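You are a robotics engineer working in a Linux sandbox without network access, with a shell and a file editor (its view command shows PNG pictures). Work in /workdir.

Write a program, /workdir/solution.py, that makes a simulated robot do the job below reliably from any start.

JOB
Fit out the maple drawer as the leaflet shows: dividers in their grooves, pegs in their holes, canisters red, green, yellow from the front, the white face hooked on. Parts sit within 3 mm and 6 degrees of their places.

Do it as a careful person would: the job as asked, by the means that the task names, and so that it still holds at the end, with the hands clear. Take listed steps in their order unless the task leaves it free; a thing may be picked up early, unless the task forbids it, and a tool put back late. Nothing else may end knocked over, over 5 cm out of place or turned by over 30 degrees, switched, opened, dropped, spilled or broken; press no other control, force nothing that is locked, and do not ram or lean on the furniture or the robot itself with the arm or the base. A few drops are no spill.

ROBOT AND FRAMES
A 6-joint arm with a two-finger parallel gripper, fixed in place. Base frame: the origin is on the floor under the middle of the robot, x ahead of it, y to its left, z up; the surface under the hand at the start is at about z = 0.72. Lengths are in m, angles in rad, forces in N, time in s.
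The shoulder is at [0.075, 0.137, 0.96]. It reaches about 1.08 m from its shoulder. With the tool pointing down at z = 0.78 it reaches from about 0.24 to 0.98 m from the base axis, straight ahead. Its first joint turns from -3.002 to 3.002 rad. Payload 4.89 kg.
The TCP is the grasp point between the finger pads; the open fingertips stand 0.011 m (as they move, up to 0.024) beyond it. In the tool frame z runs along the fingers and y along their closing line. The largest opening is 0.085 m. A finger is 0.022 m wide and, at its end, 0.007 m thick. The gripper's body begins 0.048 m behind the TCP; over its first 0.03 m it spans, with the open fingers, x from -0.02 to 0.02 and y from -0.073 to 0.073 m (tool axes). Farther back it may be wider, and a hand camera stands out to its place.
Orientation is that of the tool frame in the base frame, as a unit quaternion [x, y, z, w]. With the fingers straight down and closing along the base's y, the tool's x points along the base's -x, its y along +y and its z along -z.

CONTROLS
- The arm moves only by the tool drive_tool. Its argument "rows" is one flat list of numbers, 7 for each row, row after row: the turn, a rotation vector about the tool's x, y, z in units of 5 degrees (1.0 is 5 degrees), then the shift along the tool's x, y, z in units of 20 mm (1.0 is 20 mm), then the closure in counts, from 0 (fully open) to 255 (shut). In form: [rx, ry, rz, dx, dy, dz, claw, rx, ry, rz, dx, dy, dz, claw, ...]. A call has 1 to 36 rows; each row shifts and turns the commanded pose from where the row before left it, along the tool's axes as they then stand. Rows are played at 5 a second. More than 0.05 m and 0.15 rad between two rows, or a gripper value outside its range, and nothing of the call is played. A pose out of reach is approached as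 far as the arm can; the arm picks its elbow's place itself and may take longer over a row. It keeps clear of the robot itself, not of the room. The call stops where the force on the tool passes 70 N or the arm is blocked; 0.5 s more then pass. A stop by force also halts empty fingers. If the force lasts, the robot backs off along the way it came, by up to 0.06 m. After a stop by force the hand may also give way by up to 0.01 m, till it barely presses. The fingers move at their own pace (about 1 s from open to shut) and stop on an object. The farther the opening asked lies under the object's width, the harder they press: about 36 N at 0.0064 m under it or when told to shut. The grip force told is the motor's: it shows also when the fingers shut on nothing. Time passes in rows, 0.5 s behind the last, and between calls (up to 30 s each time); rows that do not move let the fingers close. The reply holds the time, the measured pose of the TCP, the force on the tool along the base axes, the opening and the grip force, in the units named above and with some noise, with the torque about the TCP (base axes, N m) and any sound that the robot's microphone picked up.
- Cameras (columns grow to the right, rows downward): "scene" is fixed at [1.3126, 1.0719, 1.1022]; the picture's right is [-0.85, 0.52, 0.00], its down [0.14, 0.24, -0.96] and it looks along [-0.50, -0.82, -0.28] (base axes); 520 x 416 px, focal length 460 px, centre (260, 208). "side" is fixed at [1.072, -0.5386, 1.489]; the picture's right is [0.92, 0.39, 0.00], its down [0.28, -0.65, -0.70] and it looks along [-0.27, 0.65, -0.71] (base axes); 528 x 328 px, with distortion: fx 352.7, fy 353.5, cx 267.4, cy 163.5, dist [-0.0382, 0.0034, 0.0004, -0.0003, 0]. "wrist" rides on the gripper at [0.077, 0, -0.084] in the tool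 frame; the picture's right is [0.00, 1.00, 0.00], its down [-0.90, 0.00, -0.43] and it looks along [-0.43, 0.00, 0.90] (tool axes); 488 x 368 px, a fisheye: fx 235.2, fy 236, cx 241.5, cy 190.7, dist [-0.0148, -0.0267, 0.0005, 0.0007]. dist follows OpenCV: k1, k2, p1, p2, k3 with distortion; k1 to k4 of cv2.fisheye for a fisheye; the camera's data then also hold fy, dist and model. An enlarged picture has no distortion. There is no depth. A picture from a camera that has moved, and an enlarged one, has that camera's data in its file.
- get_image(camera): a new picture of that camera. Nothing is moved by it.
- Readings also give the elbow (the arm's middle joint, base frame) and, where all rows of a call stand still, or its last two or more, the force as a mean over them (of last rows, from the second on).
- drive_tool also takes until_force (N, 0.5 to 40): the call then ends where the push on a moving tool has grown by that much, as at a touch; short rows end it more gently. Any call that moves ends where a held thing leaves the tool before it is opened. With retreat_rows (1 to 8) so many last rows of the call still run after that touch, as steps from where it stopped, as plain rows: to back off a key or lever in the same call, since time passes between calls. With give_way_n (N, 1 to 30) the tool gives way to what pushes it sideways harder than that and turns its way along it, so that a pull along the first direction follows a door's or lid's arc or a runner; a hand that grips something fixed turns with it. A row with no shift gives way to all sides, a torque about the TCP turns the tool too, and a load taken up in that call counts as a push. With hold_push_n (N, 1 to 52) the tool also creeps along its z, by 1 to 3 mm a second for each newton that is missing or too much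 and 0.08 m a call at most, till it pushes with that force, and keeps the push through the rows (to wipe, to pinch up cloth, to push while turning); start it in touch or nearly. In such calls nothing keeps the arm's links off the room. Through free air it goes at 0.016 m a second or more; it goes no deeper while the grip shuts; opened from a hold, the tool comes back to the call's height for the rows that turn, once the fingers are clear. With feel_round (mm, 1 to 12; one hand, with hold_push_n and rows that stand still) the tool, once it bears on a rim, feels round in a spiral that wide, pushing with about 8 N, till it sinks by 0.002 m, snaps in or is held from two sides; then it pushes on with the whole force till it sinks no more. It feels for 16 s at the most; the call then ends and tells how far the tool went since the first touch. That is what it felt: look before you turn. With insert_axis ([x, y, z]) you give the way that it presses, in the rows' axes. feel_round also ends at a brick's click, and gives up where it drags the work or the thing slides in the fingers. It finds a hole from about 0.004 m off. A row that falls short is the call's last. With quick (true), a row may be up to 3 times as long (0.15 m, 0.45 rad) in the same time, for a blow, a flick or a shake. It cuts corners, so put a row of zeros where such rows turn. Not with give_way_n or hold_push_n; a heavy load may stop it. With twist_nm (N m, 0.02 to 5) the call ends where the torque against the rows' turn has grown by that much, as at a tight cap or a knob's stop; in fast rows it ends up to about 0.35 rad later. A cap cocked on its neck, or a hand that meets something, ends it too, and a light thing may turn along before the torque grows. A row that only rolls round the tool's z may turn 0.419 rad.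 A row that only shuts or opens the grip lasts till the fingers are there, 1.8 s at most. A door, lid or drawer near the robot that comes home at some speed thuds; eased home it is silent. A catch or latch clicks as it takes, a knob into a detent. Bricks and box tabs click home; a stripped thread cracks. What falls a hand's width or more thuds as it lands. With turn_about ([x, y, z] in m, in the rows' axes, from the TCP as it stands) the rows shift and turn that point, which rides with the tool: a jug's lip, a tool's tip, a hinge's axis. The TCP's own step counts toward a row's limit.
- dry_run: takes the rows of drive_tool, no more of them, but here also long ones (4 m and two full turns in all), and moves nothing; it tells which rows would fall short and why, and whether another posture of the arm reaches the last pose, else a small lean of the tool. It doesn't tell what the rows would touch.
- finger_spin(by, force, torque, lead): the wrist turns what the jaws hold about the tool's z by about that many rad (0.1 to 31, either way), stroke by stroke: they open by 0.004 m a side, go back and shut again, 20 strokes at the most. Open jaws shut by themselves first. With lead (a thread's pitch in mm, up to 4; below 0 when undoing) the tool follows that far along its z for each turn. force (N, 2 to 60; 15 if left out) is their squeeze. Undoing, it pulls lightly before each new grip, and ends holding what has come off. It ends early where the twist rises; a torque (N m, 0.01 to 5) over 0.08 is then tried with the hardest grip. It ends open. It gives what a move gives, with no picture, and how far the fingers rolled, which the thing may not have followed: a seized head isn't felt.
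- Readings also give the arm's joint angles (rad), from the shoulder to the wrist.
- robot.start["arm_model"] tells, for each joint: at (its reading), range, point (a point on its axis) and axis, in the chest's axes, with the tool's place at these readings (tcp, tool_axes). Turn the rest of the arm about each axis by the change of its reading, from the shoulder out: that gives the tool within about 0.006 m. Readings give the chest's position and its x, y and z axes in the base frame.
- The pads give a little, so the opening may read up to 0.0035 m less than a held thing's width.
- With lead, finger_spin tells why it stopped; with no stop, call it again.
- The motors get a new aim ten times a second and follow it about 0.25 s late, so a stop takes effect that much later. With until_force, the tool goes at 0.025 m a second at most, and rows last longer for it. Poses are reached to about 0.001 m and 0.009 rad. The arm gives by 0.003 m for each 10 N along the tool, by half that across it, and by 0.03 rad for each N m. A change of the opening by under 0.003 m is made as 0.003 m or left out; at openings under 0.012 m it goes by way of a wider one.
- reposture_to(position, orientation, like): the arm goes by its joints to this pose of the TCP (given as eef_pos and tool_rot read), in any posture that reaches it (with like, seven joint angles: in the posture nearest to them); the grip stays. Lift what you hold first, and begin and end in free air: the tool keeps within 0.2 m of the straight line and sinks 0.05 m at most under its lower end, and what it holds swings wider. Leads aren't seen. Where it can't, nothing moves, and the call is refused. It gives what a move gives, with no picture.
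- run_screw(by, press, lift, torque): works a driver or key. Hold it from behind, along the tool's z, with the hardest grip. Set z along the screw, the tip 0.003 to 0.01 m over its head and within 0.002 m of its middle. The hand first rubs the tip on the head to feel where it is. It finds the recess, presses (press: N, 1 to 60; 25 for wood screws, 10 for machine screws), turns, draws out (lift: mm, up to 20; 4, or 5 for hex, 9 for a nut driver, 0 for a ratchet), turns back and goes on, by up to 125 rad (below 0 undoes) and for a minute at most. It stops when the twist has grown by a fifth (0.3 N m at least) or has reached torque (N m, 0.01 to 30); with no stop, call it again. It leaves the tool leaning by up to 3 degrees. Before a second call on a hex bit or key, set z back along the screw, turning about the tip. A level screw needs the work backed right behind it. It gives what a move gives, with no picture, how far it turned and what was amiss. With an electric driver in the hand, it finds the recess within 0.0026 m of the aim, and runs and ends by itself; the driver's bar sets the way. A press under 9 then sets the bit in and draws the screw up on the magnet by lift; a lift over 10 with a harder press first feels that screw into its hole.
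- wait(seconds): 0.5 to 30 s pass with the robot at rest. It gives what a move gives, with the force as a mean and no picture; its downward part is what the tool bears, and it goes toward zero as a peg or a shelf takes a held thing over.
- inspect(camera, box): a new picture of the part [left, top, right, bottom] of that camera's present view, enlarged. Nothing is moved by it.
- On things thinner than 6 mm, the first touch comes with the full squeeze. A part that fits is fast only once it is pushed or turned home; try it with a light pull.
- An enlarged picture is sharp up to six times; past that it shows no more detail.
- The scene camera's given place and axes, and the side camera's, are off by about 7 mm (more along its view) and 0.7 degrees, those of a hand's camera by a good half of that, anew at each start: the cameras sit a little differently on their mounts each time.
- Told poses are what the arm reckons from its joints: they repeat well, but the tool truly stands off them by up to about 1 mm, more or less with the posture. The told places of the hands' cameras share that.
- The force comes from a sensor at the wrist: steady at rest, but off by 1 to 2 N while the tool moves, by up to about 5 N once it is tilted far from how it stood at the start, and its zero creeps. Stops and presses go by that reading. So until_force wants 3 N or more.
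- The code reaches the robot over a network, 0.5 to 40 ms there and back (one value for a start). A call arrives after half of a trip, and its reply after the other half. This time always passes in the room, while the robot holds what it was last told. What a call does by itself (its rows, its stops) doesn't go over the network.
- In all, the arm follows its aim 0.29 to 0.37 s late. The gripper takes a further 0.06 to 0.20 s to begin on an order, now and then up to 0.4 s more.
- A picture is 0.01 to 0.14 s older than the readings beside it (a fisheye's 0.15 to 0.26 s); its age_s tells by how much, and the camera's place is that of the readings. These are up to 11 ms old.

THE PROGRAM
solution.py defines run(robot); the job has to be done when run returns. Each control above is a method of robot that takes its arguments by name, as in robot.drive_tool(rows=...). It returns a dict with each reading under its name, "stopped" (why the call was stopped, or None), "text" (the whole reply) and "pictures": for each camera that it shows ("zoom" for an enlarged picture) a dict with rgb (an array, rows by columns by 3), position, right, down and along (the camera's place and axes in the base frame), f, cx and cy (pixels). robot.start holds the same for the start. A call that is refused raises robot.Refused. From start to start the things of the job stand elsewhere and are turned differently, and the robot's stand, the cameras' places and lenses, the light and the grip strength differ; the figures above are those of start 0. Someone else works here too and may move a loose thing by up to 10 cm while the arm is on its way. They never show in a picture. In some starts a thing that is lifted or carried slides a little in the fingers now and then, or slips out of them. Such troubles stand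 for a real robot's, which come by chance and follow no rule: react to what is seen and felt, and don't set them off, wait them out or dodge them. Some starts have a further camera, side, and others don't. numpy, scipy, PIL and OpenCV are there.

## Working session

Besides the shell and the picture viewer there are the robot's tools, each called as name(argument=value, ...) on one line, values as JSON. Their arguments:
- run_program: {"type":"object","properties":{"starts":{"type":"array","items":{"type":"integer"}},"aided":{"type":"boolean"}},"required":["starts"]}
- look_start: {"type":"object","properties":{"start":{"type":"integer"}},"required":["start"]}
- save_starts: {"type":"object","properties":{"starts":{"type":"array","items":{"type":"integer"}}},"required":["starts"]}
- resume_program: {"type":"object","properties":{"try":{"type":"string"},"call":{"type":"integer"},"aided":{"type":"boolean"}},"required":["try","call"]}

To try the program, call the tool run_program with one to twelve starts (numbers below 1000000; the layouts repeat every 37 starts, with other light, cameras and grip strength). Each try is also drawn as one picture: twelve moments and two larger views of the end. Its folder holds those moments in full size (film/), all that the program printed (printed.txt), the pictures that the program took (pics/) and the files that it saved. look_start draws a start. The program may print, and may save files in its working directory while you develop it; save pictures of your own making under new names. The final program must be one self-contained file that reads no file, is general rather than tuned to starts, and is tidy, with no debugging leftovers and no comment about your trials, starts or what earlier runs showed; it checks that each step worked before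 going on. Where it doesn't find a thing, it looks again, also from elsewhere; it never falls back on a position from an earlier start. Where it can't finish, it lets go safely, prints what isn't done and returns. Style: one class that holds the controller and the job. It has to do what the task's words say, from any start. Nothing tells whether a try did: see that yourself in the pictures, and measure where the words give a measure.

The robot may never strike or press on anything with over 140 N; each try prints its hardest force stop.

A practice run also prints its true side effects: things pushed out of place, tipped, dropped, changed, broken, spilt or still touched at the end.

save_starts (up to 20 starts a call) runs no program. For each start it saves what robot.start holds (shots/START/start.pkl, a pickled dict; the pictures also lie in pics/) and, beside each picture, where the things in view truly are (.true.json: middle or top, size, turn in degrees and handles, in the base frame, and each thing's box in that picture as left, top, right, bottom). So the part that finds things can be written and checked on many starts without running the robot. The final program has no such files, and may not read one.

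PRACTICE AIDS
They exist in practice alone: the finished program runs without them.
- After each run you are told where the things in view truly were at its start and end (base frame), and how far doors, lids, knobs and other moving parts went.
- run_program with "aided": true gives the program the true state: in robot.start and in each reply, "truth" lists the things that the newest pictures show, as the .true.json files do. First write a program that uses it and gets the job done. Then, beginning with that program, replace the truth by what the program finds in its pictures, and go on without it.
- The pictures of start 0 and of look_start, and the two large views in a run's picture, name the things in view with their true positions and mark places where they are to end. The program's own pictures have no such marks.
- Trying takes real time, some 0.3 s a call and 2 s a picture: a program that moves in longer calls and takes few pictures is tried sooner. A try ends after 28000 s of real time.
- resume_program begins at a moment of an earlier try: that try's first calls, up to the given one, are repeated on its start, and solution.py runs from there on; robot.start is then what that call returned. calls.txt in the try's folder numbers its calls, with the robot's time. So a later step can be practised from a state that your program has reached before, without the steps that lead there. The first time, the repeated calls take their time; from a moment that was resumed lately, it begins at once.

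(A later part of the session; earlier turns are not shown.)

```bash
cd /workdir && sed -n 1,420p src/b_class.py
```

```text
class DrawerFitter:
    """The robot's controller and the job."""

    LEAFLET_BOXES = ((((-2, -210, 0), (3, 210, 303)), frame(94, 0, 0, pitch=-30.4)),
                     (((-96, -170, 0), (60, 170, 4)), frame()),
                     (((-96, -115, 0), (-20, 115, 170)), frame()))
    DRAWER_BOXES = (((-112, -162, 0), (-100, 162, RIM)), ((100, -162, 0), (112, 162, RIM)),
                    ((-112, -162, 0), (112, -150, RIM)), ((-112, 150, 0), (112, 162, RIM)),
                    ((-100, -150, 0), (100, 42, FLOOR)), ((-100, 42, 0), (100, 150, BOARD)))
    HOLDER_BOXES = {"divider": (((-52, -96, 0), (52, 96, 6)),
                                ((-52, -96, 0), (-39, 96, 20)), ((39, -96, 0), (52, 96, 20))),
                    "peg": (((-40, -78, 0), (40, 78, 16)),),
                    "face": (((-120, -30, -6), (120, 36, 20)),)}
    TABLE_BOX = ((-2000, -2000, -100), (2000, 2000, 0))
    FACE_STROKES = (((4, 0), (-4, 0)), ((0, -5),), ((-7, 0), (7, 0)), ((10, 0), (-10, 0)), ((0, -8),))

    def __init__(self, robot):
        self.robot = robot
        start = robot.start
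        self.read(start)
        self.claw = 0.0
        chest = rigid(1000 * np.array(start["chest position"]), np.array(start["chest axes"]).T)
        arm = start["arm_model"]
        self.base = carried(chest, 1000 * np.array(arm["point"][0]))
        self.fisheye = start["pictures"]["wrist"]
        tool = rigid(self.tool[:3, 3], chest[:3, :3] @ np.array(arm["tool_axes"]).T)
        self.mount = inv(tool) @ self.camera_pose(self.fisheye)
        self.aim, self.readings = tool, 1
        self.lens, self.clarity = np.eye(4), 0.58
        self.drawer = self.leaflet = self.leaflet_home = None
        self.drawer_model, self.leaflet_model = drawer_shape(), leaflet_shape()
        self.holders = {}
        self.held = self.grasp = self.rest = None
        self.skews, self.ground = [], []
        self.random, self.setbacks = np.random.default_rng(0), 0
        self.bumps, self.just_bumped = 0, False
        self.list_parts()

    def list_parts(self):
        """The parts in the leaflet's order.

        A part's place is its pose in the drawer, its slot the one in its holder,
        and its ledge one in which it can stand on the drawer's rim. Its twins are
        the turns that leave it the same, and its trail the poses it was last known in.
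        """
        def part(name, kind, model, size, place, slot=None, ledge=None):
            body = ((-size[0] / 2, -size[1] / 2, 0), (size[0] / 2, size[1] / 2, size[2]))
            twins = [frame(yaw=yaw) for yaw in range(0, 360, {"peg": 30, "face": 360}.get(kind, 180))]
            if not len(model.telltales):
                twins += [twin @ frame(z=size[2], roll=180) for twin in twins]
            return SimpleNamespace(name=name, kind=kind, model=model, size=size, body=body, twins=twins, place=place,
                                   slot=slot, ledge=ledge, lift=20 if kind == "canister" else 35,
                                   pose=None, trail=[], fell=False, done=False)

        def divider(name, model, place, slot):
            length = np.ptp(model.cloud[:, 0])
            ledge = frame(0, -156, RIM) if length > 200 else frame(-106, -85, RIM, 90)
            return part(name, "divider", model, (length, 8, 45), place, frame(0, 80 - 40 * slot, 6), ledge)

        notched = divider_shape(207, [(x, 45) for x in SHORT_GROOVES])
        plain, short, peg = divider_shape(207, []), divider_shape(122, [(0, 0)]), peg_shape()
        self.dividers = [
            divider("long notched divider", notched, frame(0, LONG_GROOVES[0], FLOOR), 1),
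            divider("first plain divider", plain, frame(0, LONG_GROOVES[1], FLOOR), 0),
            divider("second plain divider", plain, frame(0, LONG_GROOVES[2], FLOOR), 2),
            divider("back short divider", short, frame(SHORT_GROOVES[0], -92.45, FLOOR, 90), 3),
            divider("front short divider", short, frame(SHORT_GROOVES[1], -92.45, FLOOR, 90), 4)]
        slots = [frame(x, y, 5.2) for x, y in product((-24, 24), (55, 0, -55))]
        self.pegs = [part(f"peg {number}", "peg", peg, (16, 16, 66), frame(x, y, BOARD - 11), slot)
                     for number, ((x, y), slot) in enumerate(zip(HOLES[::-1], slots), 1)]
        self.canisters = [part(f"{colour} canister", "canister", canister_shape(colour), (64, 52, 68),
                               frame(x, sum(LONG_GROOVES[1:]) / 2, FLOOR))
                          for colour, x in CANISTER_PLACES.items()]
        self.face = part("white face", "face", face_shape(), (340, 18, 90), frame(121.3, 0, 2.5, -90),
                         ledge=frame(34, 0, RIM, -90))
        self.parts = self.dividers + self.pegs + self.canisters + [self.face]

    # ---------------------------------------------------------------- moving

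    def read(self, reply):
        self.tool = rigid(1000 * np.array(reply["eef_pos"]), Rotation.from_quat(reply["tool_rot"]).as_matrix())
        self.force = np.array(reply.get("mean force", reply["contact_force"]))
        self.torque = np.array(reply["torque"])
        self.opening = 1000 * reply["gripper_width"]
        self.stopped = reply["stopped"] or ""

    def play(self, rows, **options):
        """Plays rows. Tells whether they ran to their end, and raises at a bump or if the held thing is gone."""
        for first in range(0, len(rows), 36):
            flat = [float(value) for row in rows[first:first + 36] for value in row]
            try:
                self.read(self.robot.drive_tool(rows=flat, **options))
            except self.robot.Refused as refusal:
                self.stopped = f"refused: {refusal}"
            if self.stopped:
                self.aim, self.readings = self.tool, 0
            bumped = any(words in self.stopped for words in ("was blocked", "passed its limit"))
            self.bumps, self.just_bumped = self.bumps + bumped, self.just_bumped or bumped
            if self.held and ("left the tool" in self.stopped or self.opening < 4):
                part = self.held
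                part.trail.append(self.pose_of(part))
                self.held = part.pose = None
                raise RuntimeError(f"the {part.name} slipped out of the fingers")
            if bumped:
                raise RuntimeError("the arm bumped into something")
            if self.stopped:
                return False
        return True

    def drive(self, poses, pace=42.0, still=0, **options):
        """Moves through the poses in straight lines, by at most pace mm a row."""
        rows = []
        for pose in poses:
            distance, angle = apart(self.aim, pose)
            for step in between(self.aim, pose, max(1, int(np.ceil(max(distance / pace, angle / 7.5))))):
                change, self.aim = inv(self.aim) @ step, step
                turn = Rotation.from_matrix(change[:3, :3]).as_rotvec(degrees=True)
                rows.append([*turn / 5, *change[:3, 3] / 20, self.claw])
        return self.play(rows + [[0] * 6 + [self.claw]] * still, **options)

    def glide(self, poses, pace=42.0):
        """Moves to a pose in free air, where the readings tell what pose the arm is aiming at."""
        if not self.drive(poses, pace, still=2):
            raise RuntimeError(f"the arm was stopped on its way ({self.stopped})")
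        distance, angle = apart(self.aim, self.tool)
        self.readings = 1 if distance > 2 or angle > 1 else min(self.readings + 1, 5)
        self.aim = between(self.aim, self.tool, self.readings)[0]

    def press(self, force, rows, *poses):
        """Pushes along the fingers with that force: on the way through the poses, and then for so many rows."""
        if self.drive(poses, pace=2.5, still=rows, hold_push_n=force):
            self.aim = self.aim @ frame(z=(inv(self.aim) @ self.tool)[2, 3] + 0.45 * force)

    def aim_fingers(self, opening):
        self.claw = float(np.clip((85.3 - opening) / 0.335, 0, 255))

    def aimed_opening(self):
        return max(85.3 - 0.335 * self.claw, 0.0)

    def set_fingers(self, opening):
        self.aim_fingers(opening)
        self.play([[0] * 6 + [self.claw]])

    def things(self, but=None):
        """What is known to stand on the table besides the leaflet, as (box, pose)."""
        return self.loose_things(but) + self.fixtures()

    def loose_things(self, but):
        return [(part.body, part.pose) for part in self.parts
                if part.pose is not None and part is not self.held and part is not but]

    def fixtures(self):
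        found = [(box, pose) for kind, pose in self.holders.items() for box in self.HOLDER_BOXES[kind]]
        return found + [(box, self.drawer) for box in self.DRAWER_BOXES if self.drawer is not None]

    def obstacles(self, but=None):
        return self.things(but) + self.leaflet_obstacles() + [(self.TABLE_BOX, frame(z=TABLE))]

    def leaflet_obstacles(self):
        if self.leaflet is None:
            return []
        return [(box, self.leaflet @ pose) for box, pose in self.LEAFLET_BOXES]

    def load(self):
        return moved_beads(inv(self.grasp), box_beads(self.held.body))

    def sag(self):
        """How far the held part may have sunk by sliding or turning in the fingers."""
        if self.held in self.dividers[3:]:
            return 90.0
        return min(22 + 2.2 * abs(self.grasp[0, 3]) * (self.held.kind == "divider"), 70.0)

    def hand(self):
        """The hand and what it holds, as spheres in the tool frame."""
        if self.held:
            return np.r_[hand_beads(self.opening + 4), self.load()]
        return np.r_[hand_beads(self.aimed_opening()), hand_beads(self.opening)]

    def room(self, tool, hand, obstacles, slack=0):
        """How much room the hand and the arm have at a pose, in mm; far below zero out of reach."""
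        arm = arm_beads(self.base, tool, slack)
        if arm is None:
            return -1000.0
        low = arm[arm[:, 2] - arm[:, 3] < TABLE + 140] + (0, 0, 0, 12)
        return min(gap(arm, self.leaflet_obstacles()) - 8, gap(np.r_[moved_beads(tool, hand), low], obstacles))

    def bearing(self, pose):
        return float(np.degrees(np.arctan2(*(pose[:3, 3] - self.base)[1::-1])))

    def drawn_in(self, pose, distance):
        """The pose, moved toward the robot."""
        inward = self.base[:2] - pose[:2, 3]
        return shifted(pose, *distance * inward / np.linalg.norm(inward))

    def within_reach(self, pose):
        """The pose, drawn toward the robot as far as the arm needs it."""
        for distance in range(0, 400, 10):
            arm = arm_beads(self.base, self.drawn_in(pose, distance))
            if arm is not None and gap(arm, self.leaflet_obstacles()) > 25:
                return self.drawn_in(pose, distance)
        return pose

    def clear_check(self, start, goal):
        """A test of whether poses lead on from each other with room to spare, or as much as start and goal have.

        With sag, there must also be room for the held thing to sink that far in the fingers.
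        """
        hand, obstacles, load = self.hand(), self.obstacles(), self.held and self.load()
        slack = 1 + sum(arm_beads(self.base, start, less) is None for less in range(6))
        room = partial(self.room, hand=hand, obstacles=obstacles, slack=slack)
        needed = max(min(11.0, room(start), room(goal)) - 1, -5.0)
        at_first = min(needed, room(start) - 1)

        def is_clear(poses, sag=0):
            for one, other in zip(poses, poses[1:]):
                distance, angle = apart(one, other)
                for step in [one] + between(one, other, int(max(distance / 12, angle / 4)) + 1):
                    under_way = sag and min(np.hypot(*(step - end)[:2, 3]) for end in (start, goal)) > 15
                    if under_way and gap(moved_beads(shifted(step, z=-sag), load), obstacles) < 0:
                        return False
                    if room(step) < (at_first if np.linalg.norm((step - start)[:3, 3]) < 25 else needed):
                        return False
            return True

        return is_clear

    def route(self, start, goal):
        """Poses that lead from start to goal, clear of everything; None if none are found."""
        def raised(pose, height):
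            return self.within_reach(shifted(pose, z=max(height - pose[2, 3], 0)))

        def options():
            yield [goal]
            lowest = min(start[2, 3], goal[2, 3])
            for height in lowest + np.array([25, 45, 60, 70, 80, 90, 100, 115, 145, 190, 280]):
                first, last = raised(start, height), raised(goal, height)
                yield from ([first, goal], [last, goal], [first, last, goal])

        if arm_beads(self.base, goal, slack=1) is None:
            return None
        is_clear, sags = self.clear_check(start, goal), (self.sag(), 0) if self.held else (0,)
        path = next((poses for sag in sags for poses in options() if is_clear([start] + poses, sag)), None)
        return path or self.detour(start, goal, is_clear)

    def detour(self, start, goal, is_clear):
        """A way round that is found by growing paths from both ends, in steps drawn at random."""
        trees, random = ([[start]], [[goal]]), self.random
        for count in range(700):
            grown, other = trees[count % 2], trees[1 - count % 2]
            path = grown[int(len(grown) * np.sqrt(random.random()))]
            via = shifted(path[-1], *random.normal((0, 0, 0.8), 0.6) * random.uniform(10, 70))
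            upright = frame(*via[:3, 3], yaw=self.bearing(via) + random.uniform(-110, 110)) @ DOWN
            via = between(via, upright, random.integers(1, 7))[0] @ frame(yaw=random.normal(0, 15))
            if via[2, 3] > TABLE + 520 or not is_clear([via, path[-1]]):
                continue
            grown.append(path + [via])
            nearest = min(other, key=lambda poses: np.dot(apart(poses[-1], via), (1, 3)))
            if is_clear([via, nearest[-1]]):
                poses = (grown[-1] + nearest[::-1])[::1 - 2 * (count % 2)]
                return self.shortened(poses, is_clear)[1:]
        return None

    def shortened(self, poses, is_clear):
        """The path without the poses that it doesn't need."""
        if len(poses) < 3:
            return poses
        onward = next((k for k in range(len(poses) - 1, 1, -1) if is_clear([poses[0], poses[k]])), 1)
        return poses[:1] + self.shortened(poses[onward:], is_clear)

    def rise(self, height, pace=42.0):
        """Goes up by that much where there is room, drawing in a little if the arm needs it."""
        is_clear = self.clear_check(self.aim, self.aim)
        poses = (self.drawn_in(shifted(self.aim, z=height * share), height * share * inward)
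                 for share in (1, 0.5) for inward in (0, 0.25, 0.5, 1))
        self.glide([next((pose for pose in poses if is_clear([self.aim, pose])), self.aim)], pace)

    def travel(self, goal, by_way_of=()):
        shutting = not self.held and self.opening > self.aimed_opening() + 5
        if shutting and self.room(goal, self.hand(), self.obstacles()) < 11:
            self.set_fingers(self.aimed_opening())
        stops = [self.aim, *by_way_of, goal]
        legs = [self.route(one, other) for one, other in zip(stops, stops[1:])]
        path = sum(legs, []) if all(legs) else self.route(self.aim, goal)
        if path is None:
            raise RuntimeError("there is no clear way for the arm")
        self.glide(path)

    # --------------------------------------------------------------- looking

    @staticmethod
    def camera_pose(picture):
        axes = np.column_stack([picture["right"], picture["down"], picture["along"]])
        return rigid(1000 * np.array(picture["position"]), axes)

    def look(self, points):
        """An enlarged picture from the wrist that takes in these points."""
        eye = self.fisheye
        centre, size = np.array([eye["cx"], eye["cy"]]), np.array(eye["rgb"].shape[1::-1])
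        angles = np.linspace(1e-6, 1.4, 300)
        radii = eye["f"] * angles * (1 + eye["dist"][0] * angles ** 2 + eye["dist"][1] * angles ** 4)

        def bent(flat, source, target):
            length = np.linalg.norm(flat, axis=1, keepdims=True) + 1e-9
            return flat / length * np.interp(length, source, target)

        seen = carried(inv(self.tool @ self.mount @ self.lens), points)
        flat = np.clip(seen[:, :2] / np.maximum(seen[:, 2:], 10), -1.5, 1.5)
        low, high = flat.min(0), flat.max(0)
        wanted = bent(np.array(corners((low, high))), np.tan(angles), radii) + centre
        first, last = np.sort(wanted, 0)[1:3]
        for margin in range(0, 200, 3):
            box = np.array([np.clip(first - margin, 0, size - 24), np.clip(last + margin, 24, size)]).round()
            shown = bent(np.array(corners(box)) - centre, radii, np.tan(angles))
            middle, half = (shown.min(0) + shown.max(0)) / 2, np.ptp(shown, axis=0).max() / 2
            if (box[1] - box[0] >= 24).all() and (middle - half <= low).all() and (middle + half >= high).all():
                break
        picture = self.robot.inspect(camera="wrist", box=[int(side) for side in box.ravel()])["pictures"]["zoom"]
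        told = self.camera_pose(picture)
        self.tool = told @ inv(self.mount)
        return SimpleNamespace(
            image=cv2.GaussianBlur(picture["rgb"].astype(np.float32), (0, 0), 0.6), focal=picture["f"],
            centre=np.array([picture["cx"], picture["cy"]]) - 0.5, told=told, camera=told @ self.lens,
            tool=self.tool, opening=self.opening + (5 if self.held and self.held.kind != "peg" else 0))

    def look_round(self, pose, x, y, z):
        """A picture of a box that stands on this pose."""
        return self.look(carried(pose, corners(((-x, -y, 0), (x, y, z)))))

    def look_at(self, part, pose, margin):
        return self.look(carried(pose, corners(np.add(part.body, [[-margin], [margin]]))))

    def viewpoint(self, target, distance, yaw, tilt):
        """The tool's pose that has the camera at that distance from a point, and the fingers out of the way."""
        eye = self.mount[:3, 3] + distance * np.array([-np.sin(0.22), 0, np.cos(0.22)])
        turned = frame(yaw=yaw, pitch=-tilt) @ DOWN
        return shifted(turned, *(np.asarray(target) - carried(turned, eye)))

    def view_from(self, target, distance, yaw=0.0, tilt=0.0):
        if not self.held:
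            self.aim_fingers(85)
        self.travel(self.within_reach(self.viewpoint(target, distance, yaw, tilt)))

    def views_round(self, target, distance, look):
        """The pictures that look takes from the left of a point, from above it, from before it and from its right."""
        self.aim_fingers(85)
        hand, obstacles = self.hand(), self.obstacles()
        pivot, views = frame(*target, yaw=self.bearing(frame(*target))), []
        for yaw, tilt in ((65, 14), (-10, -16), (-10, 14), (-85, 14)):
            poses = (pivot @ frame(pitch=-lean) @ self.viewpoint((0, 0, 0), distance + back, yaw, tilt)
                     for back in (0, 50, 120) for lean in (0, -6, 6, -12, 12, -18, 18, 24, 30))
            paths = (self.route(self.aim, pose) for pose in poses if self.room(pose, hand, obstacles) > 25)
            path = next(filter(None, islice(paths, 4)), None)
            if path:
                self.glide(path)
                views.append(look())
        if len(views) < 2:
            raise RuntimeError("the camera can't be brought there")
        return views

    def blockers(self, seen):
        """What may hide parts of the thing that is looked at."""
        found = []
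        for part in self.parts:
            if part is not seen and (part.done or part is self.held or part is self.face and part.pose is not None):
                boxes = [part.body, *part.model.boxes]
                found.append((np.array(boxes) + [[-1.5], [1.5]], self.pose_of(part)))
        return found if seen is None else found + [(self.drawer_model.boxes, self.drawer)]

    def pose_of(self, part):
        return self.tool @ inv(self.grasp) if part is self.held else part.pose

    # ------------------------------------------------------------- the survey

    def survey(self):
        """Finds the drawer and the leaflet, and with the drawer, how the camera sits on the wrist."""
        self.drive([shifted(self.aim, z=max(0, TABLE + 460 - self.aim[2, 3]))])
        for x, y in ((640, 150), (640, -150), (560, 400), (480, 100)):
            self.travel(frame(x, y, TABLE + 540, pitch=12) @ DOWN)
            below = frame(x + 110, y, TABLE)
            view = self.look_round(below, 300, 330, 0)
            score, pose = scan(view, self.drawer_model, below, 240, 180)[0]
            found = fit([view], self.drawer_model, pose, (10, 10, 10, 0.5, 0.5, 2), reaches=(6, 4, 2, 1))
            if found.quality > 0.65:
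                break
        else:
            raise RuntimeError("the drawer was not found")
        self.drawer = frame(*pose[:2, 3], TABLE, heading(found.pose))
        views = [self.look_round(self.drawer, 130, 180, RIM)]
        self.leaflet = self.drawer @ frame(-330, -10)
        overview = self.look_at_leaflet()
        self.find_leaflet(overview)
        middle, ahead = carried(self.drawer, (0, 0, RIM)), heading(self.drawer)
        for distance, yaw, tilt in ((250, 80, -6), (230, 0, -14), (250, -80, -6)):
            self.view_from(middle, distance, ahead + yaw, tilt)
            views.append(self.look_round(self.drawer, 116, 166, RIM))
        self.calibrate(views)
        overview.camera = overview.told @ self.lens
        if not self.find_leaflet(overview):
            self.search_leaflet()
        self.ground += [carried(self.leaflet, (-60, 0, 0)), *carried(self.drawer, corners(self.DRAWER_BOXES[1]))]
        for part in (self.face, self.pegs[0], self.dividers[0]):
            self.locate(part)
        self.leaflet_home = self.leaflet

    def calibrate(self, views):
        marks, seen = np.array(corners(((-100, -150, BOARD), (100, 150, RIM)))), []
        for view in views:
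            pose = scan(view, self.drawer_model, self.drawer, 25, 3, count=1)[0][1]
            found = fit([view], self.drawer_model, pose, (8, 8, 8, 1, 1, 1), reaches=(8, 5, 3, 1.5, 0.7))
            if found.quality > 0.6:
                seen.append((view, carried(inv(view.camera) @ found.pose, marks)))
        if len(seen) < 3:
            raise RuntimeError("the drawer was not seen clearly")

        def misses(values):
            drawer = carried(self.drawer @ frame(*values[:2], yaw=values[2]), marks)
            errors = [carried(view.told @ twist(values[3:]), points) - drawer for view, points in seen]
            return np.r_[np.ravel(errors), values[3:] / np.repeat([4, 0.007], 3)]
```

```bash
cd /workdir && sed -n 420,830p src/b_class.py
```

```text
            return np.r_[np.ravel(errors), values[3:] / np.repeat([4, 0.007], 3)]

        values = least_squares(misses, np.zeros(9), x_scale=[1] * 6 + [0.002] * 3).x
        for view in views:
            view.camera = view.told @ twist(values[3:])
        found = fit([view for view, _ in seen], self.drawer_model, self.drawer @ frame(*values[:2], yaw=values[2]),
                    (3, 3, 0.3, 0.03, 0.03, 0.5), reaches=(2, 1, 0.5, 0.5), lens_spread=(2, 2, 2, 0.2, 0.2, 0.2))
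        if found.quality < 0.6:
            raise RuntimeError("the views of the drawer don't agree")
        self.drawer, self.lens = found.pose, twist(values[3:]) @ found.lens

    def track_drawer(self):
        """Notes where the drawer shows from here: it is loose, and gives way to a push."""
        view = self.look(carried(self.tool, corners(((0, -115, 60), (150, 115, 60)))))
        found = fit([view], self.drawer_model, self.drawer, (2, 2, 0, 0, 0, 0.4), reaches=(3, 1.5, 0.7, 0.5),
                    blockers=self.blockers(None))
        if found.quality < self.clarity:
            before = self.drawer
            self.search_drawer()
            if apart(before, self.drawer)[0] < 2:
                self.clarity = found.quality - 0.08
            raise RuntimeError("the drawer had to be looked for again")
        self.note_drawer(found.pose)

    def search_drawer(self):
        def judge(view, found):
            fits = [fit([view], self.drawer_model, pose, (5, 5, 0, 0, 0, 2), reaches=(4, 2, 1, 0.5),
                        blockers=self.blockers(None)) for _, pose in found]
            best = max(fits, key=lambda item: item.quality)
            return best.pose if best.quality > 0.55 else None

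        self.rise(60)
        pose = self.search(self.drawer_model, self.drawer, 130, 45, judge)
        if pose is None:
            raise RuntimeError("the drawer was not found")
        self.note_drawer(pose)

    def note_drawer(self, pose):
        for part in self.parts:
            if part.done:
                part.pose = pose @ inv(self.drawer) @ part.pose
        self.drawer = pose

    def look_at_leaflet(self):
        outline = corners(((-150, -320, 0), (130, 320, 0))) + corners(((-110, -320, 265), (0, 320, 265)))
        return self.look(carried(self.leaflet, outline))

    def find_leaflet(self, view):
        """Tells whether the leaflet shows clearly in this picture, and notes its likeliest pose."""
        options, spread = [], (10, 10, 0.3, 0.05, 0.05, 3)
        for _, pose in scan(view, self.leaflet_model, self.leaflet, 150, 25):
            pose = fit([view], self.leaflet_model, pose, spread, reaches=(8, 4)).pose
            pose = slide([view], self.leaflet_model, pose, 1, 90)
            options.append(fit([view], self.leaflet_model, pose, spread, reaches=(8, 4, 2)))
        best = max(options, key=lambda found: found.quality)
        if best.quality > 0.25:
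            self.leaflet = levelled(best.pose)
        return best.quality > 0.5

    def search_leaflet(self):
        if not self.held:
            self.aim_fingers(85)
        for x, y in ((220, 0), (270, 70), (240, -70)):
            self.travel(self.within_reach(self.leaflet @ frame(x, y, 520, pitch=20) @ DOWN))
            if self.find_leaflet(self.look_at_leaflet()):
                return
        raise RuntimeError("the leaflet was not found")

    # ------------------------------------------------------ finding the parts

    def search(self, model, around, reach, turns, judge):
        """Looks for a thing near a pose, from one place after another, till judge accepts a find."""
        for distance, yaw, x, y in ((330, 0, 0, 0), (280, 50, 30, 60), (280, -50, -30, -60), (420, 0, -80, 0)):
            self.view_from(carried(around, (x, y, 60)), distance, self.bearing(around) + yaw)
            view = self.look_round(around, reach + 60, reach + 60, 0)
            found = judge(view, scan(view, model, around, reach, turns))
            if found is not None:
                return found
        return None

    def find_in_holder(self, part):
        """Finds the rack or the block by the parts that still stand in it."""
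        parts = [other for other in self.parts if other.kind == part.kind and other.slot is not None]
        box = (x0, y0, _), (x1, y1, top) = self.HOLDER_BOXES[part.kind][0]
        edges = rectangle(x0, x1, y0, y1, top) if part.kind == "peg" else []
        model = joined([(other.model, other.slot) for other in parts], *edges)
        around = self.holders.get(part.kind, self.drawer @ frame(40 if part.kind == "divider" else -150, -350))
        pose = self.search(model, around, 130, 90, lambda _, found: found[0][1] if found[0][0] > 0.25 else None)
        if pose is None:
            raise RuntimeError(f"the {part.name} was not found")
        self.holders[part.kind] = pose
        self.ground += list(carried(pose, corners(box)))
        for other in parts:
            other.pose = pose @ other.slot

    def measure(self, view, part, pose):
        """Fits a part that stands or lies about at that pose."""
        blockers, pivot = self.blockers(part), frame(*carried(pose, middle_of(part.model)))
        spread = (5, 5, 0.2, 0.05, 0.05, 0 if part.kind == "peg" and abs(pose[2, 2]) > 0.99 else 4)
        if part.kind in ("divider", "face"):
            pose = fit([view], part.model, pose, spread, (3, 1.5), blockers, pivot).pose
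            pose = slide([view], part.model, pose, 0, 20, blockers)
        return fit([view], part.model, pose, spread, (3, 2, 1, 0.5), blockers, pivot)

    def find_loose(self, part):
        """Finds a canister or the face, and notes where the others of them stand."""
        def best_in(view, thing, found):
            if found[0][0] < 0.2:
                return None
            fits = [(score, self.measure(view, thing, pose)) for score, pose in found]
            score, best = max(fits, key=lambda item: item[0] * item[1].quality)
            if best.quality < 0.45:
                return None
            return max((best.pose, best.pose @ frame(yaw=180)),
                       key=lambda pose: telltales_shown([view], thing.model, pose, self.blockers(thing)))

        def stand(thing):
            return shifted(around, z=6 if thing is self.face else 0)

        def judge(view, found):
            for other in self.canisters + [self.face]:
                if other is not part and not other.done:
                    pose = best_in(view, other, scan(view, other.model, stand(other), 230, 90))
                    if pose is not None:
                        self.note(other, pose)
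            if found[0][0] < 0.2:
                return None
            near = self.look_round(found[0][1], part.size[0] / 2 + 25, part.size[1] / 2 + 35, part.size[2])
            return best_in(near, part, scan(near, part.model, found[0][1], 25, 90))

        around = self.drawer @ frame(-40, 330)
        pose = self.search(part.model, stand(part), 230, 90, judge)
        if pose is None:
            raise RuntimeError(f"the {part.name} was not found")
        self.note(part, pose)

    def note(self, part, pose):
        part.pose = levelled(pose)
        self.ground.append(pose[:3, 3])
        if part is self.face:
            self.holders["face"] = part.pose

    def surroundings(self, part, wide=False):
        """What lies round a part that has strayed: plain surfaces, and things that may have its colour."""
        low, high = self.known_table()
        table = self.TABLE_BOX if wide else ((*low, -100), (*high, 0))
        plain, others = self.fixtures() + [(table, frame(z=TABLE))], self.loose_things(part) + self.leaflet_obstacles()
        if part is self.face:
            # It can cover its rest, and would then be taken for that.
            rest = self.HOLDER_BOXES["face"][0]
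            return [solid for solid in plain if solid[0] is not rest], others + [(rest, self.holders["face"])]
        return plain, others

    def find_strayed(self, part):
        """Finds a part that fell, moved or didn't go in, however it lies."""
        part.fell = True
        self.rise(max(TABLE + 170 - self.aim[2, 3], 0))
        last, before = part.trail[-1][:2, 3], part.trail[-2:][0][:2, 3]
        back = (before - last) * min(1, 60 / (np.linalg.norm(before - last) + 1))
        seen = []
        for wide, middle in product((False, True), (last + back, before, self.drawer[:2, 3], part.trail[0][:2, 3])):
            if all(wide != other or np.linalg.norm(middle - place) > 90 for other, place in seen):
                seen.append((wide, middle))
                reach, around = 240 if wide else 170, frame(*middle, TABLE)
                look = partial(self.look_round, around, reach, reach, 70)
                views = self.views_round((*middle, TABLE + 30), reach + 130, look)
                guesses = part.trail[-2:] + [self.drawer @ part.place]
                found = hunt(views, part.model, middle, reach + 30, *self.surroundings(part, wide), guesses)
                if found[0][0] > 0.02 and self.study(part, found[0][1]):
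                    return
        raise RuntimeError(f"the {part.name} was not found")

    def study(self, part, pose):
        """Looks from close by at what may be a part. Tells whether it is, and notes how it lies."""
        middle, (plain, others) = carried(pose, middle_of(part.model)), self.surroundings(part, wide=True)
        part.pose = pose
        try:
            views = self.views_round(middle, 170 + 0.4 * max(part.size), lambda: self.look_at(part, pose, 35))
        finally:
            part.pose = None
        score, pose = hunt(views, part.model, middle, 30, plain, others, [pose])[0]
        found = right_way_up(views, part.model, pose, as_blockers(plain + others))
        if score < 0.03 or found.quality < 0.4:
            return False
        sought, pose = part, found.pose
        if part in self.dividers[:3]:
            part, pose = self.tell_apart(part, views, pose, as_blockers(plain + others))
        if part.kind == "peg":
            pose = pose @ frame(yaw=np.degrees(np.arctan2(pose[2, 1], pose[2, 0])))
        if part is not sought:
            part.trail += [pose, pose]
        part.pose, part.slot = pose, None
        part.done = self.is_in_place(part)
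        return part is sought

    def tell_apart(self, sought, views, pose, blockers):
        """Which of the long dividers it is that was found at a pose, and how that one lies."""
        notched = self.dividers[0]
        shown, notches_up = max(((telltales_shown(views, notched.model, flipped, blockers), flipped)
                                 for flipped in (pose, pose @ frame(z=45, roll=180))), key=lambda item: item[0])
        if sought is notched and shown < 0.25:
            return min(self.dividers[1:3], key=lambda other: other.pose is not None), pose
        if not notched.done and shown > 0.35:
            return notched, notches_up
        return sought, pose

    def is_in_place(self, part):
        offsets = [inv(self.drawer @ part.place) @ part.pose @ twin for twin in part.twins]
        return any(np.linalg.norm(offset[:3, 3]) < 2 and offset[2, 2] > 0.998
                   and (part.kind == "peg" or abs(heading(offset)) < 4) for offset in offsets)

    def lose(self, part):
        """Forgets where a part is, keeping that as a clue."""
        part.trail.append(part.pose)
        part.pose = None

    def locate(self, part):
        if not self.has_strayed(part):
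            try:
                return self.find_loose(part) if part.slot is None else self.find_in_holder(part)
            except RuntimeError:
                if not part.trail:
                    raise
        return self.find_strayed(part)

    # ------------------------------------------------------- taking them up

    @staticmethod
    def has_strayed(part):
        return len(part.trail) > 1

    def grips(self, part, pose):
        """Ways to hold a part for putting it in."""
        def tilted(x, z, tilt):
            return grip_at(x - 12 * np.sin(np.radians(tilt)), z, tilt)

        length, width, top = part.size
        if part.kind == "peg":
            return [hold(2 * rise, grip_at(0, top - 3 + rise), opening) for rise in (0, 7, 13) for opening in (32, 24)]
        if part.kind == "canister":
            return [hold(abs(tilt), tilted(0, top + 0.5 + abs(tilt) / 5, tilt), 72)
                    for tilt in (0, 10, -10, 20, -20, 30, -30)]
        if part is self.face:
            offsets, found = (0,), [hold(tilt, tilted(0, top + tilt / 5, tilt), 40) for tilt in (0, 5, 10)]
        else:
            offsets = (-22,) if length < 200 else (0, -14) if len(part.model.telltales) else (0, -15, -30)
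            found = [hold(tilt + (2 * rise - x) / 8, tilted(x, top - 4 + rise + tilt / 4, tilt), 20)
                     for x, tilt, rise in product(offsets, (0, 5, 10, 15), (0, 5, 10, 14, 17))]
        if self.has_strayed(part):
            # A board that lies or leans is taken askew by its top edge, and turns into line as the fingers shut.
            for x, tilt, lean, below in product(offsets, (0, 10), (10, 20, 28, 35), (8, 18, 28.5, 37, 45)):
                found += [hold(30 + (lean / 13) ** 2 - x / 8 + abs(below - 28.5) / 4 + tilt,
                               tilted(x, top + 7.5, tilt), width + 8 + 2 * below * np.sin(np.radians(lean)),
                               frame(z=top - below, roll=roll) @ frame(z=below - top)) for roll in (lean, -lean)]
        return found

    def pinches(self, part, pose):
        """Ways to get hold of a canister that stands too far off to be gripped for putting it in."""
        away = self.bearing(pose) - heading(pose)
        return [hold(abs(askew) + inset + turn / 9 + 2 * rise,
                     grip_at(-inset, part.size[2] - 9 + rise, tilt, side) @ frame(yaw=turn), 85, frame(yaw=askew))
                for side, askew in product((0, 90), range(-24, 25, 6))
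                if np.cos(np.radians(side + askew - away)) > 0.5
                for tilt, inset, turn, rise in product((15, 25, 35, 39, 43, 47, 51, 56), (0, 8, 15), (0, 180), (0, 6))]

    def holds(self, part, pose, rest):
        """Any ways to get hold of a part, however it lies, in which it can be left at rest."""
        middle, half = middle_of(part.model), np.ptp(part.model.cloud, axis=0) / 2
        core, least = half - (1 if part.ledge is not None else 5), 20 if part.kind == "peg" else 32
        around = [(box, inv(pose) @ where) for box, where in self.obstacles(but=part)
                  if clearances(carried(pose, [middle]), [(box, where)])[0] < 130 + half.max()]
        around.append((self.TABLE_BOX, inv(rest)))
        own = [(box, frame()) for box in (part.body, *part.model.boxes)]
        yaws = (0, 10, 20) if part.kind == "peg" else (0, 90, 180, 270)
        sides = [frame(*middle, yaw=yaw) for yaw in yaws] + [frame(z=part.size[2] / 2, roll=roll) for roll in (90, -90)]
        pitches = [frame(pitch=pitch) for pitch in range(0, 360, 15)]
        for side in sides:
            width = self.width_of(part, side)
            turns = [turn for turn in side @ pitches if max(slant(pose @ turn), slant(rest @ turn)) < 68]
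            if width > 70 or not turns:
                continue
            tip = fingertip(width)
            pads = np.array(lattice((-10, 10, 21), (0, 0, 1), (tip - 36, tip, 37)))
            deepest = [turn @ frame(share * across, 0, min(deep + 4, 20) - tip)
                       for turn in turns for across, _, deep in [half @ abs(turn[:3, :3])]
                       for share in (0, 0.2, -0.2, 0.45, -0.45, 0.7, -0.7)]
            for spare in (14, 7):
                wide = hand_beads(width + spare)
                for grasp in backed_off(deepest, [(np.r_[wide, hand_beads(width)], around), (wide, own)]):
                    touch = carried(grasp, pads) - middle
                    touch = touch[(abs(touch) <= core).all(1)]
                    if len(touch) >= least:
                        steep = max(slant(pose @ grasp), slant(rest @ grasp))
                        cost = steep / 4 + 1200 / len(touch) + np.linalg.norm(touch.mean(0)) / 4 - spare / 2
                        yield hold(cost, grasp, width + spare)

    def choose(self, part, grips, rest=None):
        """The cheapest of the grips that leaves room where the part is taken, and at its place or at a rest."""
        options, obstacles, body, best = [], self.obstacles(but=part), box_beads(part.body), None
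        for pose in (part.pose @ twin for twin in part.twins):
            for option in grips(part, pose):
                tool = pose @ option.grip
                roll = abs((heading(tool @ DOWN) - self.bearing(tool) + 190) % 360 - 180)
                whim = 6 * self.random.random() * max(self.setbacks - 1, 0)
                option.cost += slant(tool) / 3 + (roll / 55) ** 3 + whim
                option.pose, option.rest = pose, rest
                options += [option] * (slant(tool) < 72)
        sunk, loose, refusals = min(gap(moved_beads(part.pose, body), obstacles), 0) - 2, self.loose_things(part), []
        for option in sorted(options, key=lambda option: option.cost):
            if best and option.cost > best.cost:
                break
            hand, tool = hand_beads(option.opening), option.pose @ option.grip
            poses = [tool, shifted(tool, z=16), *between(tool, hover_over(tool), 3)]
            shutting = np.linspace(option.opening, self.width_of(part, option.grasp), 5)[1:]
            if (any(self.room(pose, hand, obstacles) < 2 for pose in poses)
                    or any(gap(moved_beads(tool, hand_beads(round(width))), loose) < -1 for width in shutting)
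                    or gap(moved_beads(shifted(tool, z=part.lift) @ inv(option.grasp), body), obstacles) < sunk):
                continue
            option.cost += max(0, 35 - gap(arm_beads(self.base, tool), self.leaflet_obstacles())) / 2
            if best and option.cost >= best.cost or sum(apart(option.grasp, one)[1] < 5 for one in refusals) > 1:
                continue
            if rest is None:
                best = option if self.placing(part, option.grasp) else best
            elif next(self.spots(part, option.pose, option.grasp, rest), None) is None:
                refusals.append(option.grasp)
            else:
                best = option
        return best

    def way_to_take(self, part):
        """A grip by which a part can be put in, or else left where it is handier; None if there is none."""
        ways, standing = [(self.grips, None)], part.kind == "canister" and part.pose[2, 2] > 0.99
        if standing:
            ways.append((self.pinches, frame()))
        if self.has_strayed(part) or not standing:
            ways += [(partial(self.holds, rest=rest), rest) for rest in self.rests(part)]
        return next(filter(None, (self.choose(part, *way) for way in ways)), None)

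    def is_hidden(self, part):
        """Whether most of a part lies behind other things, seen from where the camera is."""
        eye, points = (self.tool @ self.mount)[:3, 3], carried(part.pose, box_beads(part.body)[:, :3])
        behind = [hidden(carried(inv(where), eye), carried(inv(where), points), np.array([box], float))
                  for box, where in self.things(but=part)]
        return np.any(behind, axis=0).mean() > 0.8

    def check_place(self, part):
        """Looks at a part from close by. Tells how far off it was thought to be, or None if it isn't there."""
        before, upright = part.pose, part.pose[2, 2] > 0.99
        if self.is_hidden(part):
            return 0.0
        if upright:
            view = self.look_round(before, part.size[0] / 2 + 14, part.size[1] / 2 + 14, part.size[2])
            guesses = [scan(view, part.model, before, 12, 0 if part.kind == "peg" else 6, count=1)[0][1], before]
        else:
            view, guesses = self.look_at(part, before, 14), [before]
        found = max((self.measure(view, part, pose) for pose in guesses), key=lambda item: item.quality)
        if found.quality < (0.3 if self.has_strayed(part) else 0.5):
            self.lose(part)
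            return None
        part.pose = found.pose
        distance, angle = apart(before, part.pose)
        return max(distance, 1.5 * angle)

    def take(self, part, choice):
        """Looks at a part from just above it and takes it, if it is where it was thought to be."""
        part.pose = choice.pose
        self.aim_fingers(choice.opening)
        self.travel(hover_over(part.pose @ choice.grip))
        offset = self.check_place(part)
        if offset is None or offset > 6:
            return
        skew = frame(y=-np.median(self.skews or [0]))
        tool = part.pose @ choice.grip @ skew
        above = hover_over(tool)
        self.drive([above] + between(above, tool, 3)[:1])
        reached = self.drive([tool], pace=5, until_force=5)
        if not reached and apart(self.tool, tool)[0] < 3:
            reached = self.drive([self.aim @ frame(z=-1.5)], still=2)
        x, _, z = (inv(tool) @ self.tool)[:3, 3]
        width, widest = (self.width_of(part, grip) for grip in (choice.grasp, choice.grip))
        if reached:
            self.set_fingers(0)
        if not reached or not width - 3.5 < self.opening < widest + 4:
            self.set_fingers(choice.opening)
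            self.drive([above])
            self.lose(part)
            raise RuntimeError(f"the fingers did not shut on the {part.name}")
        self.held, self.grasp, self.rest = part, choice.grasp @ skew @ frame(x, 0, z), choice.rest
        part.trail.append(part.pose)
        part.slot = None
        reachable = arm_beads(self.base, shifted(self.aim, z=part.lift)) is not None
        self.glide([shifted(self.aim, z=part.lift if reachable else 16)], pace=22)
        if self.opening > width + 3:
            self.grasp = choice.grip @ inv(choice.grasp) @ self.grasp

    @staticmethod
    def width_of(part, grasp):
        """How wide a part is between the fingers."""
        across = abs(grasp[:3, 1])
        return 16.0 if part.kind == "peg" and across[2] < 0.5 else float(across @ part.size)

    def release_width(self, part, grasp):
        return min(self.width_of(part, grasp) + (33 if part.kind == "canister" else 16), 85)

    # ------------------------------------- what lies badly or is out of reach

    def rests(self, part):
        """Poses over the table that bring a part nearer to standing upright, the best first."""
        def lying(**turn):
            pose = frame(**turn) @ frame(z=-part.size[2] / 2)
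            solid = [point for box in (part.body, *part.model.boxes) for point in corners(box)]
```

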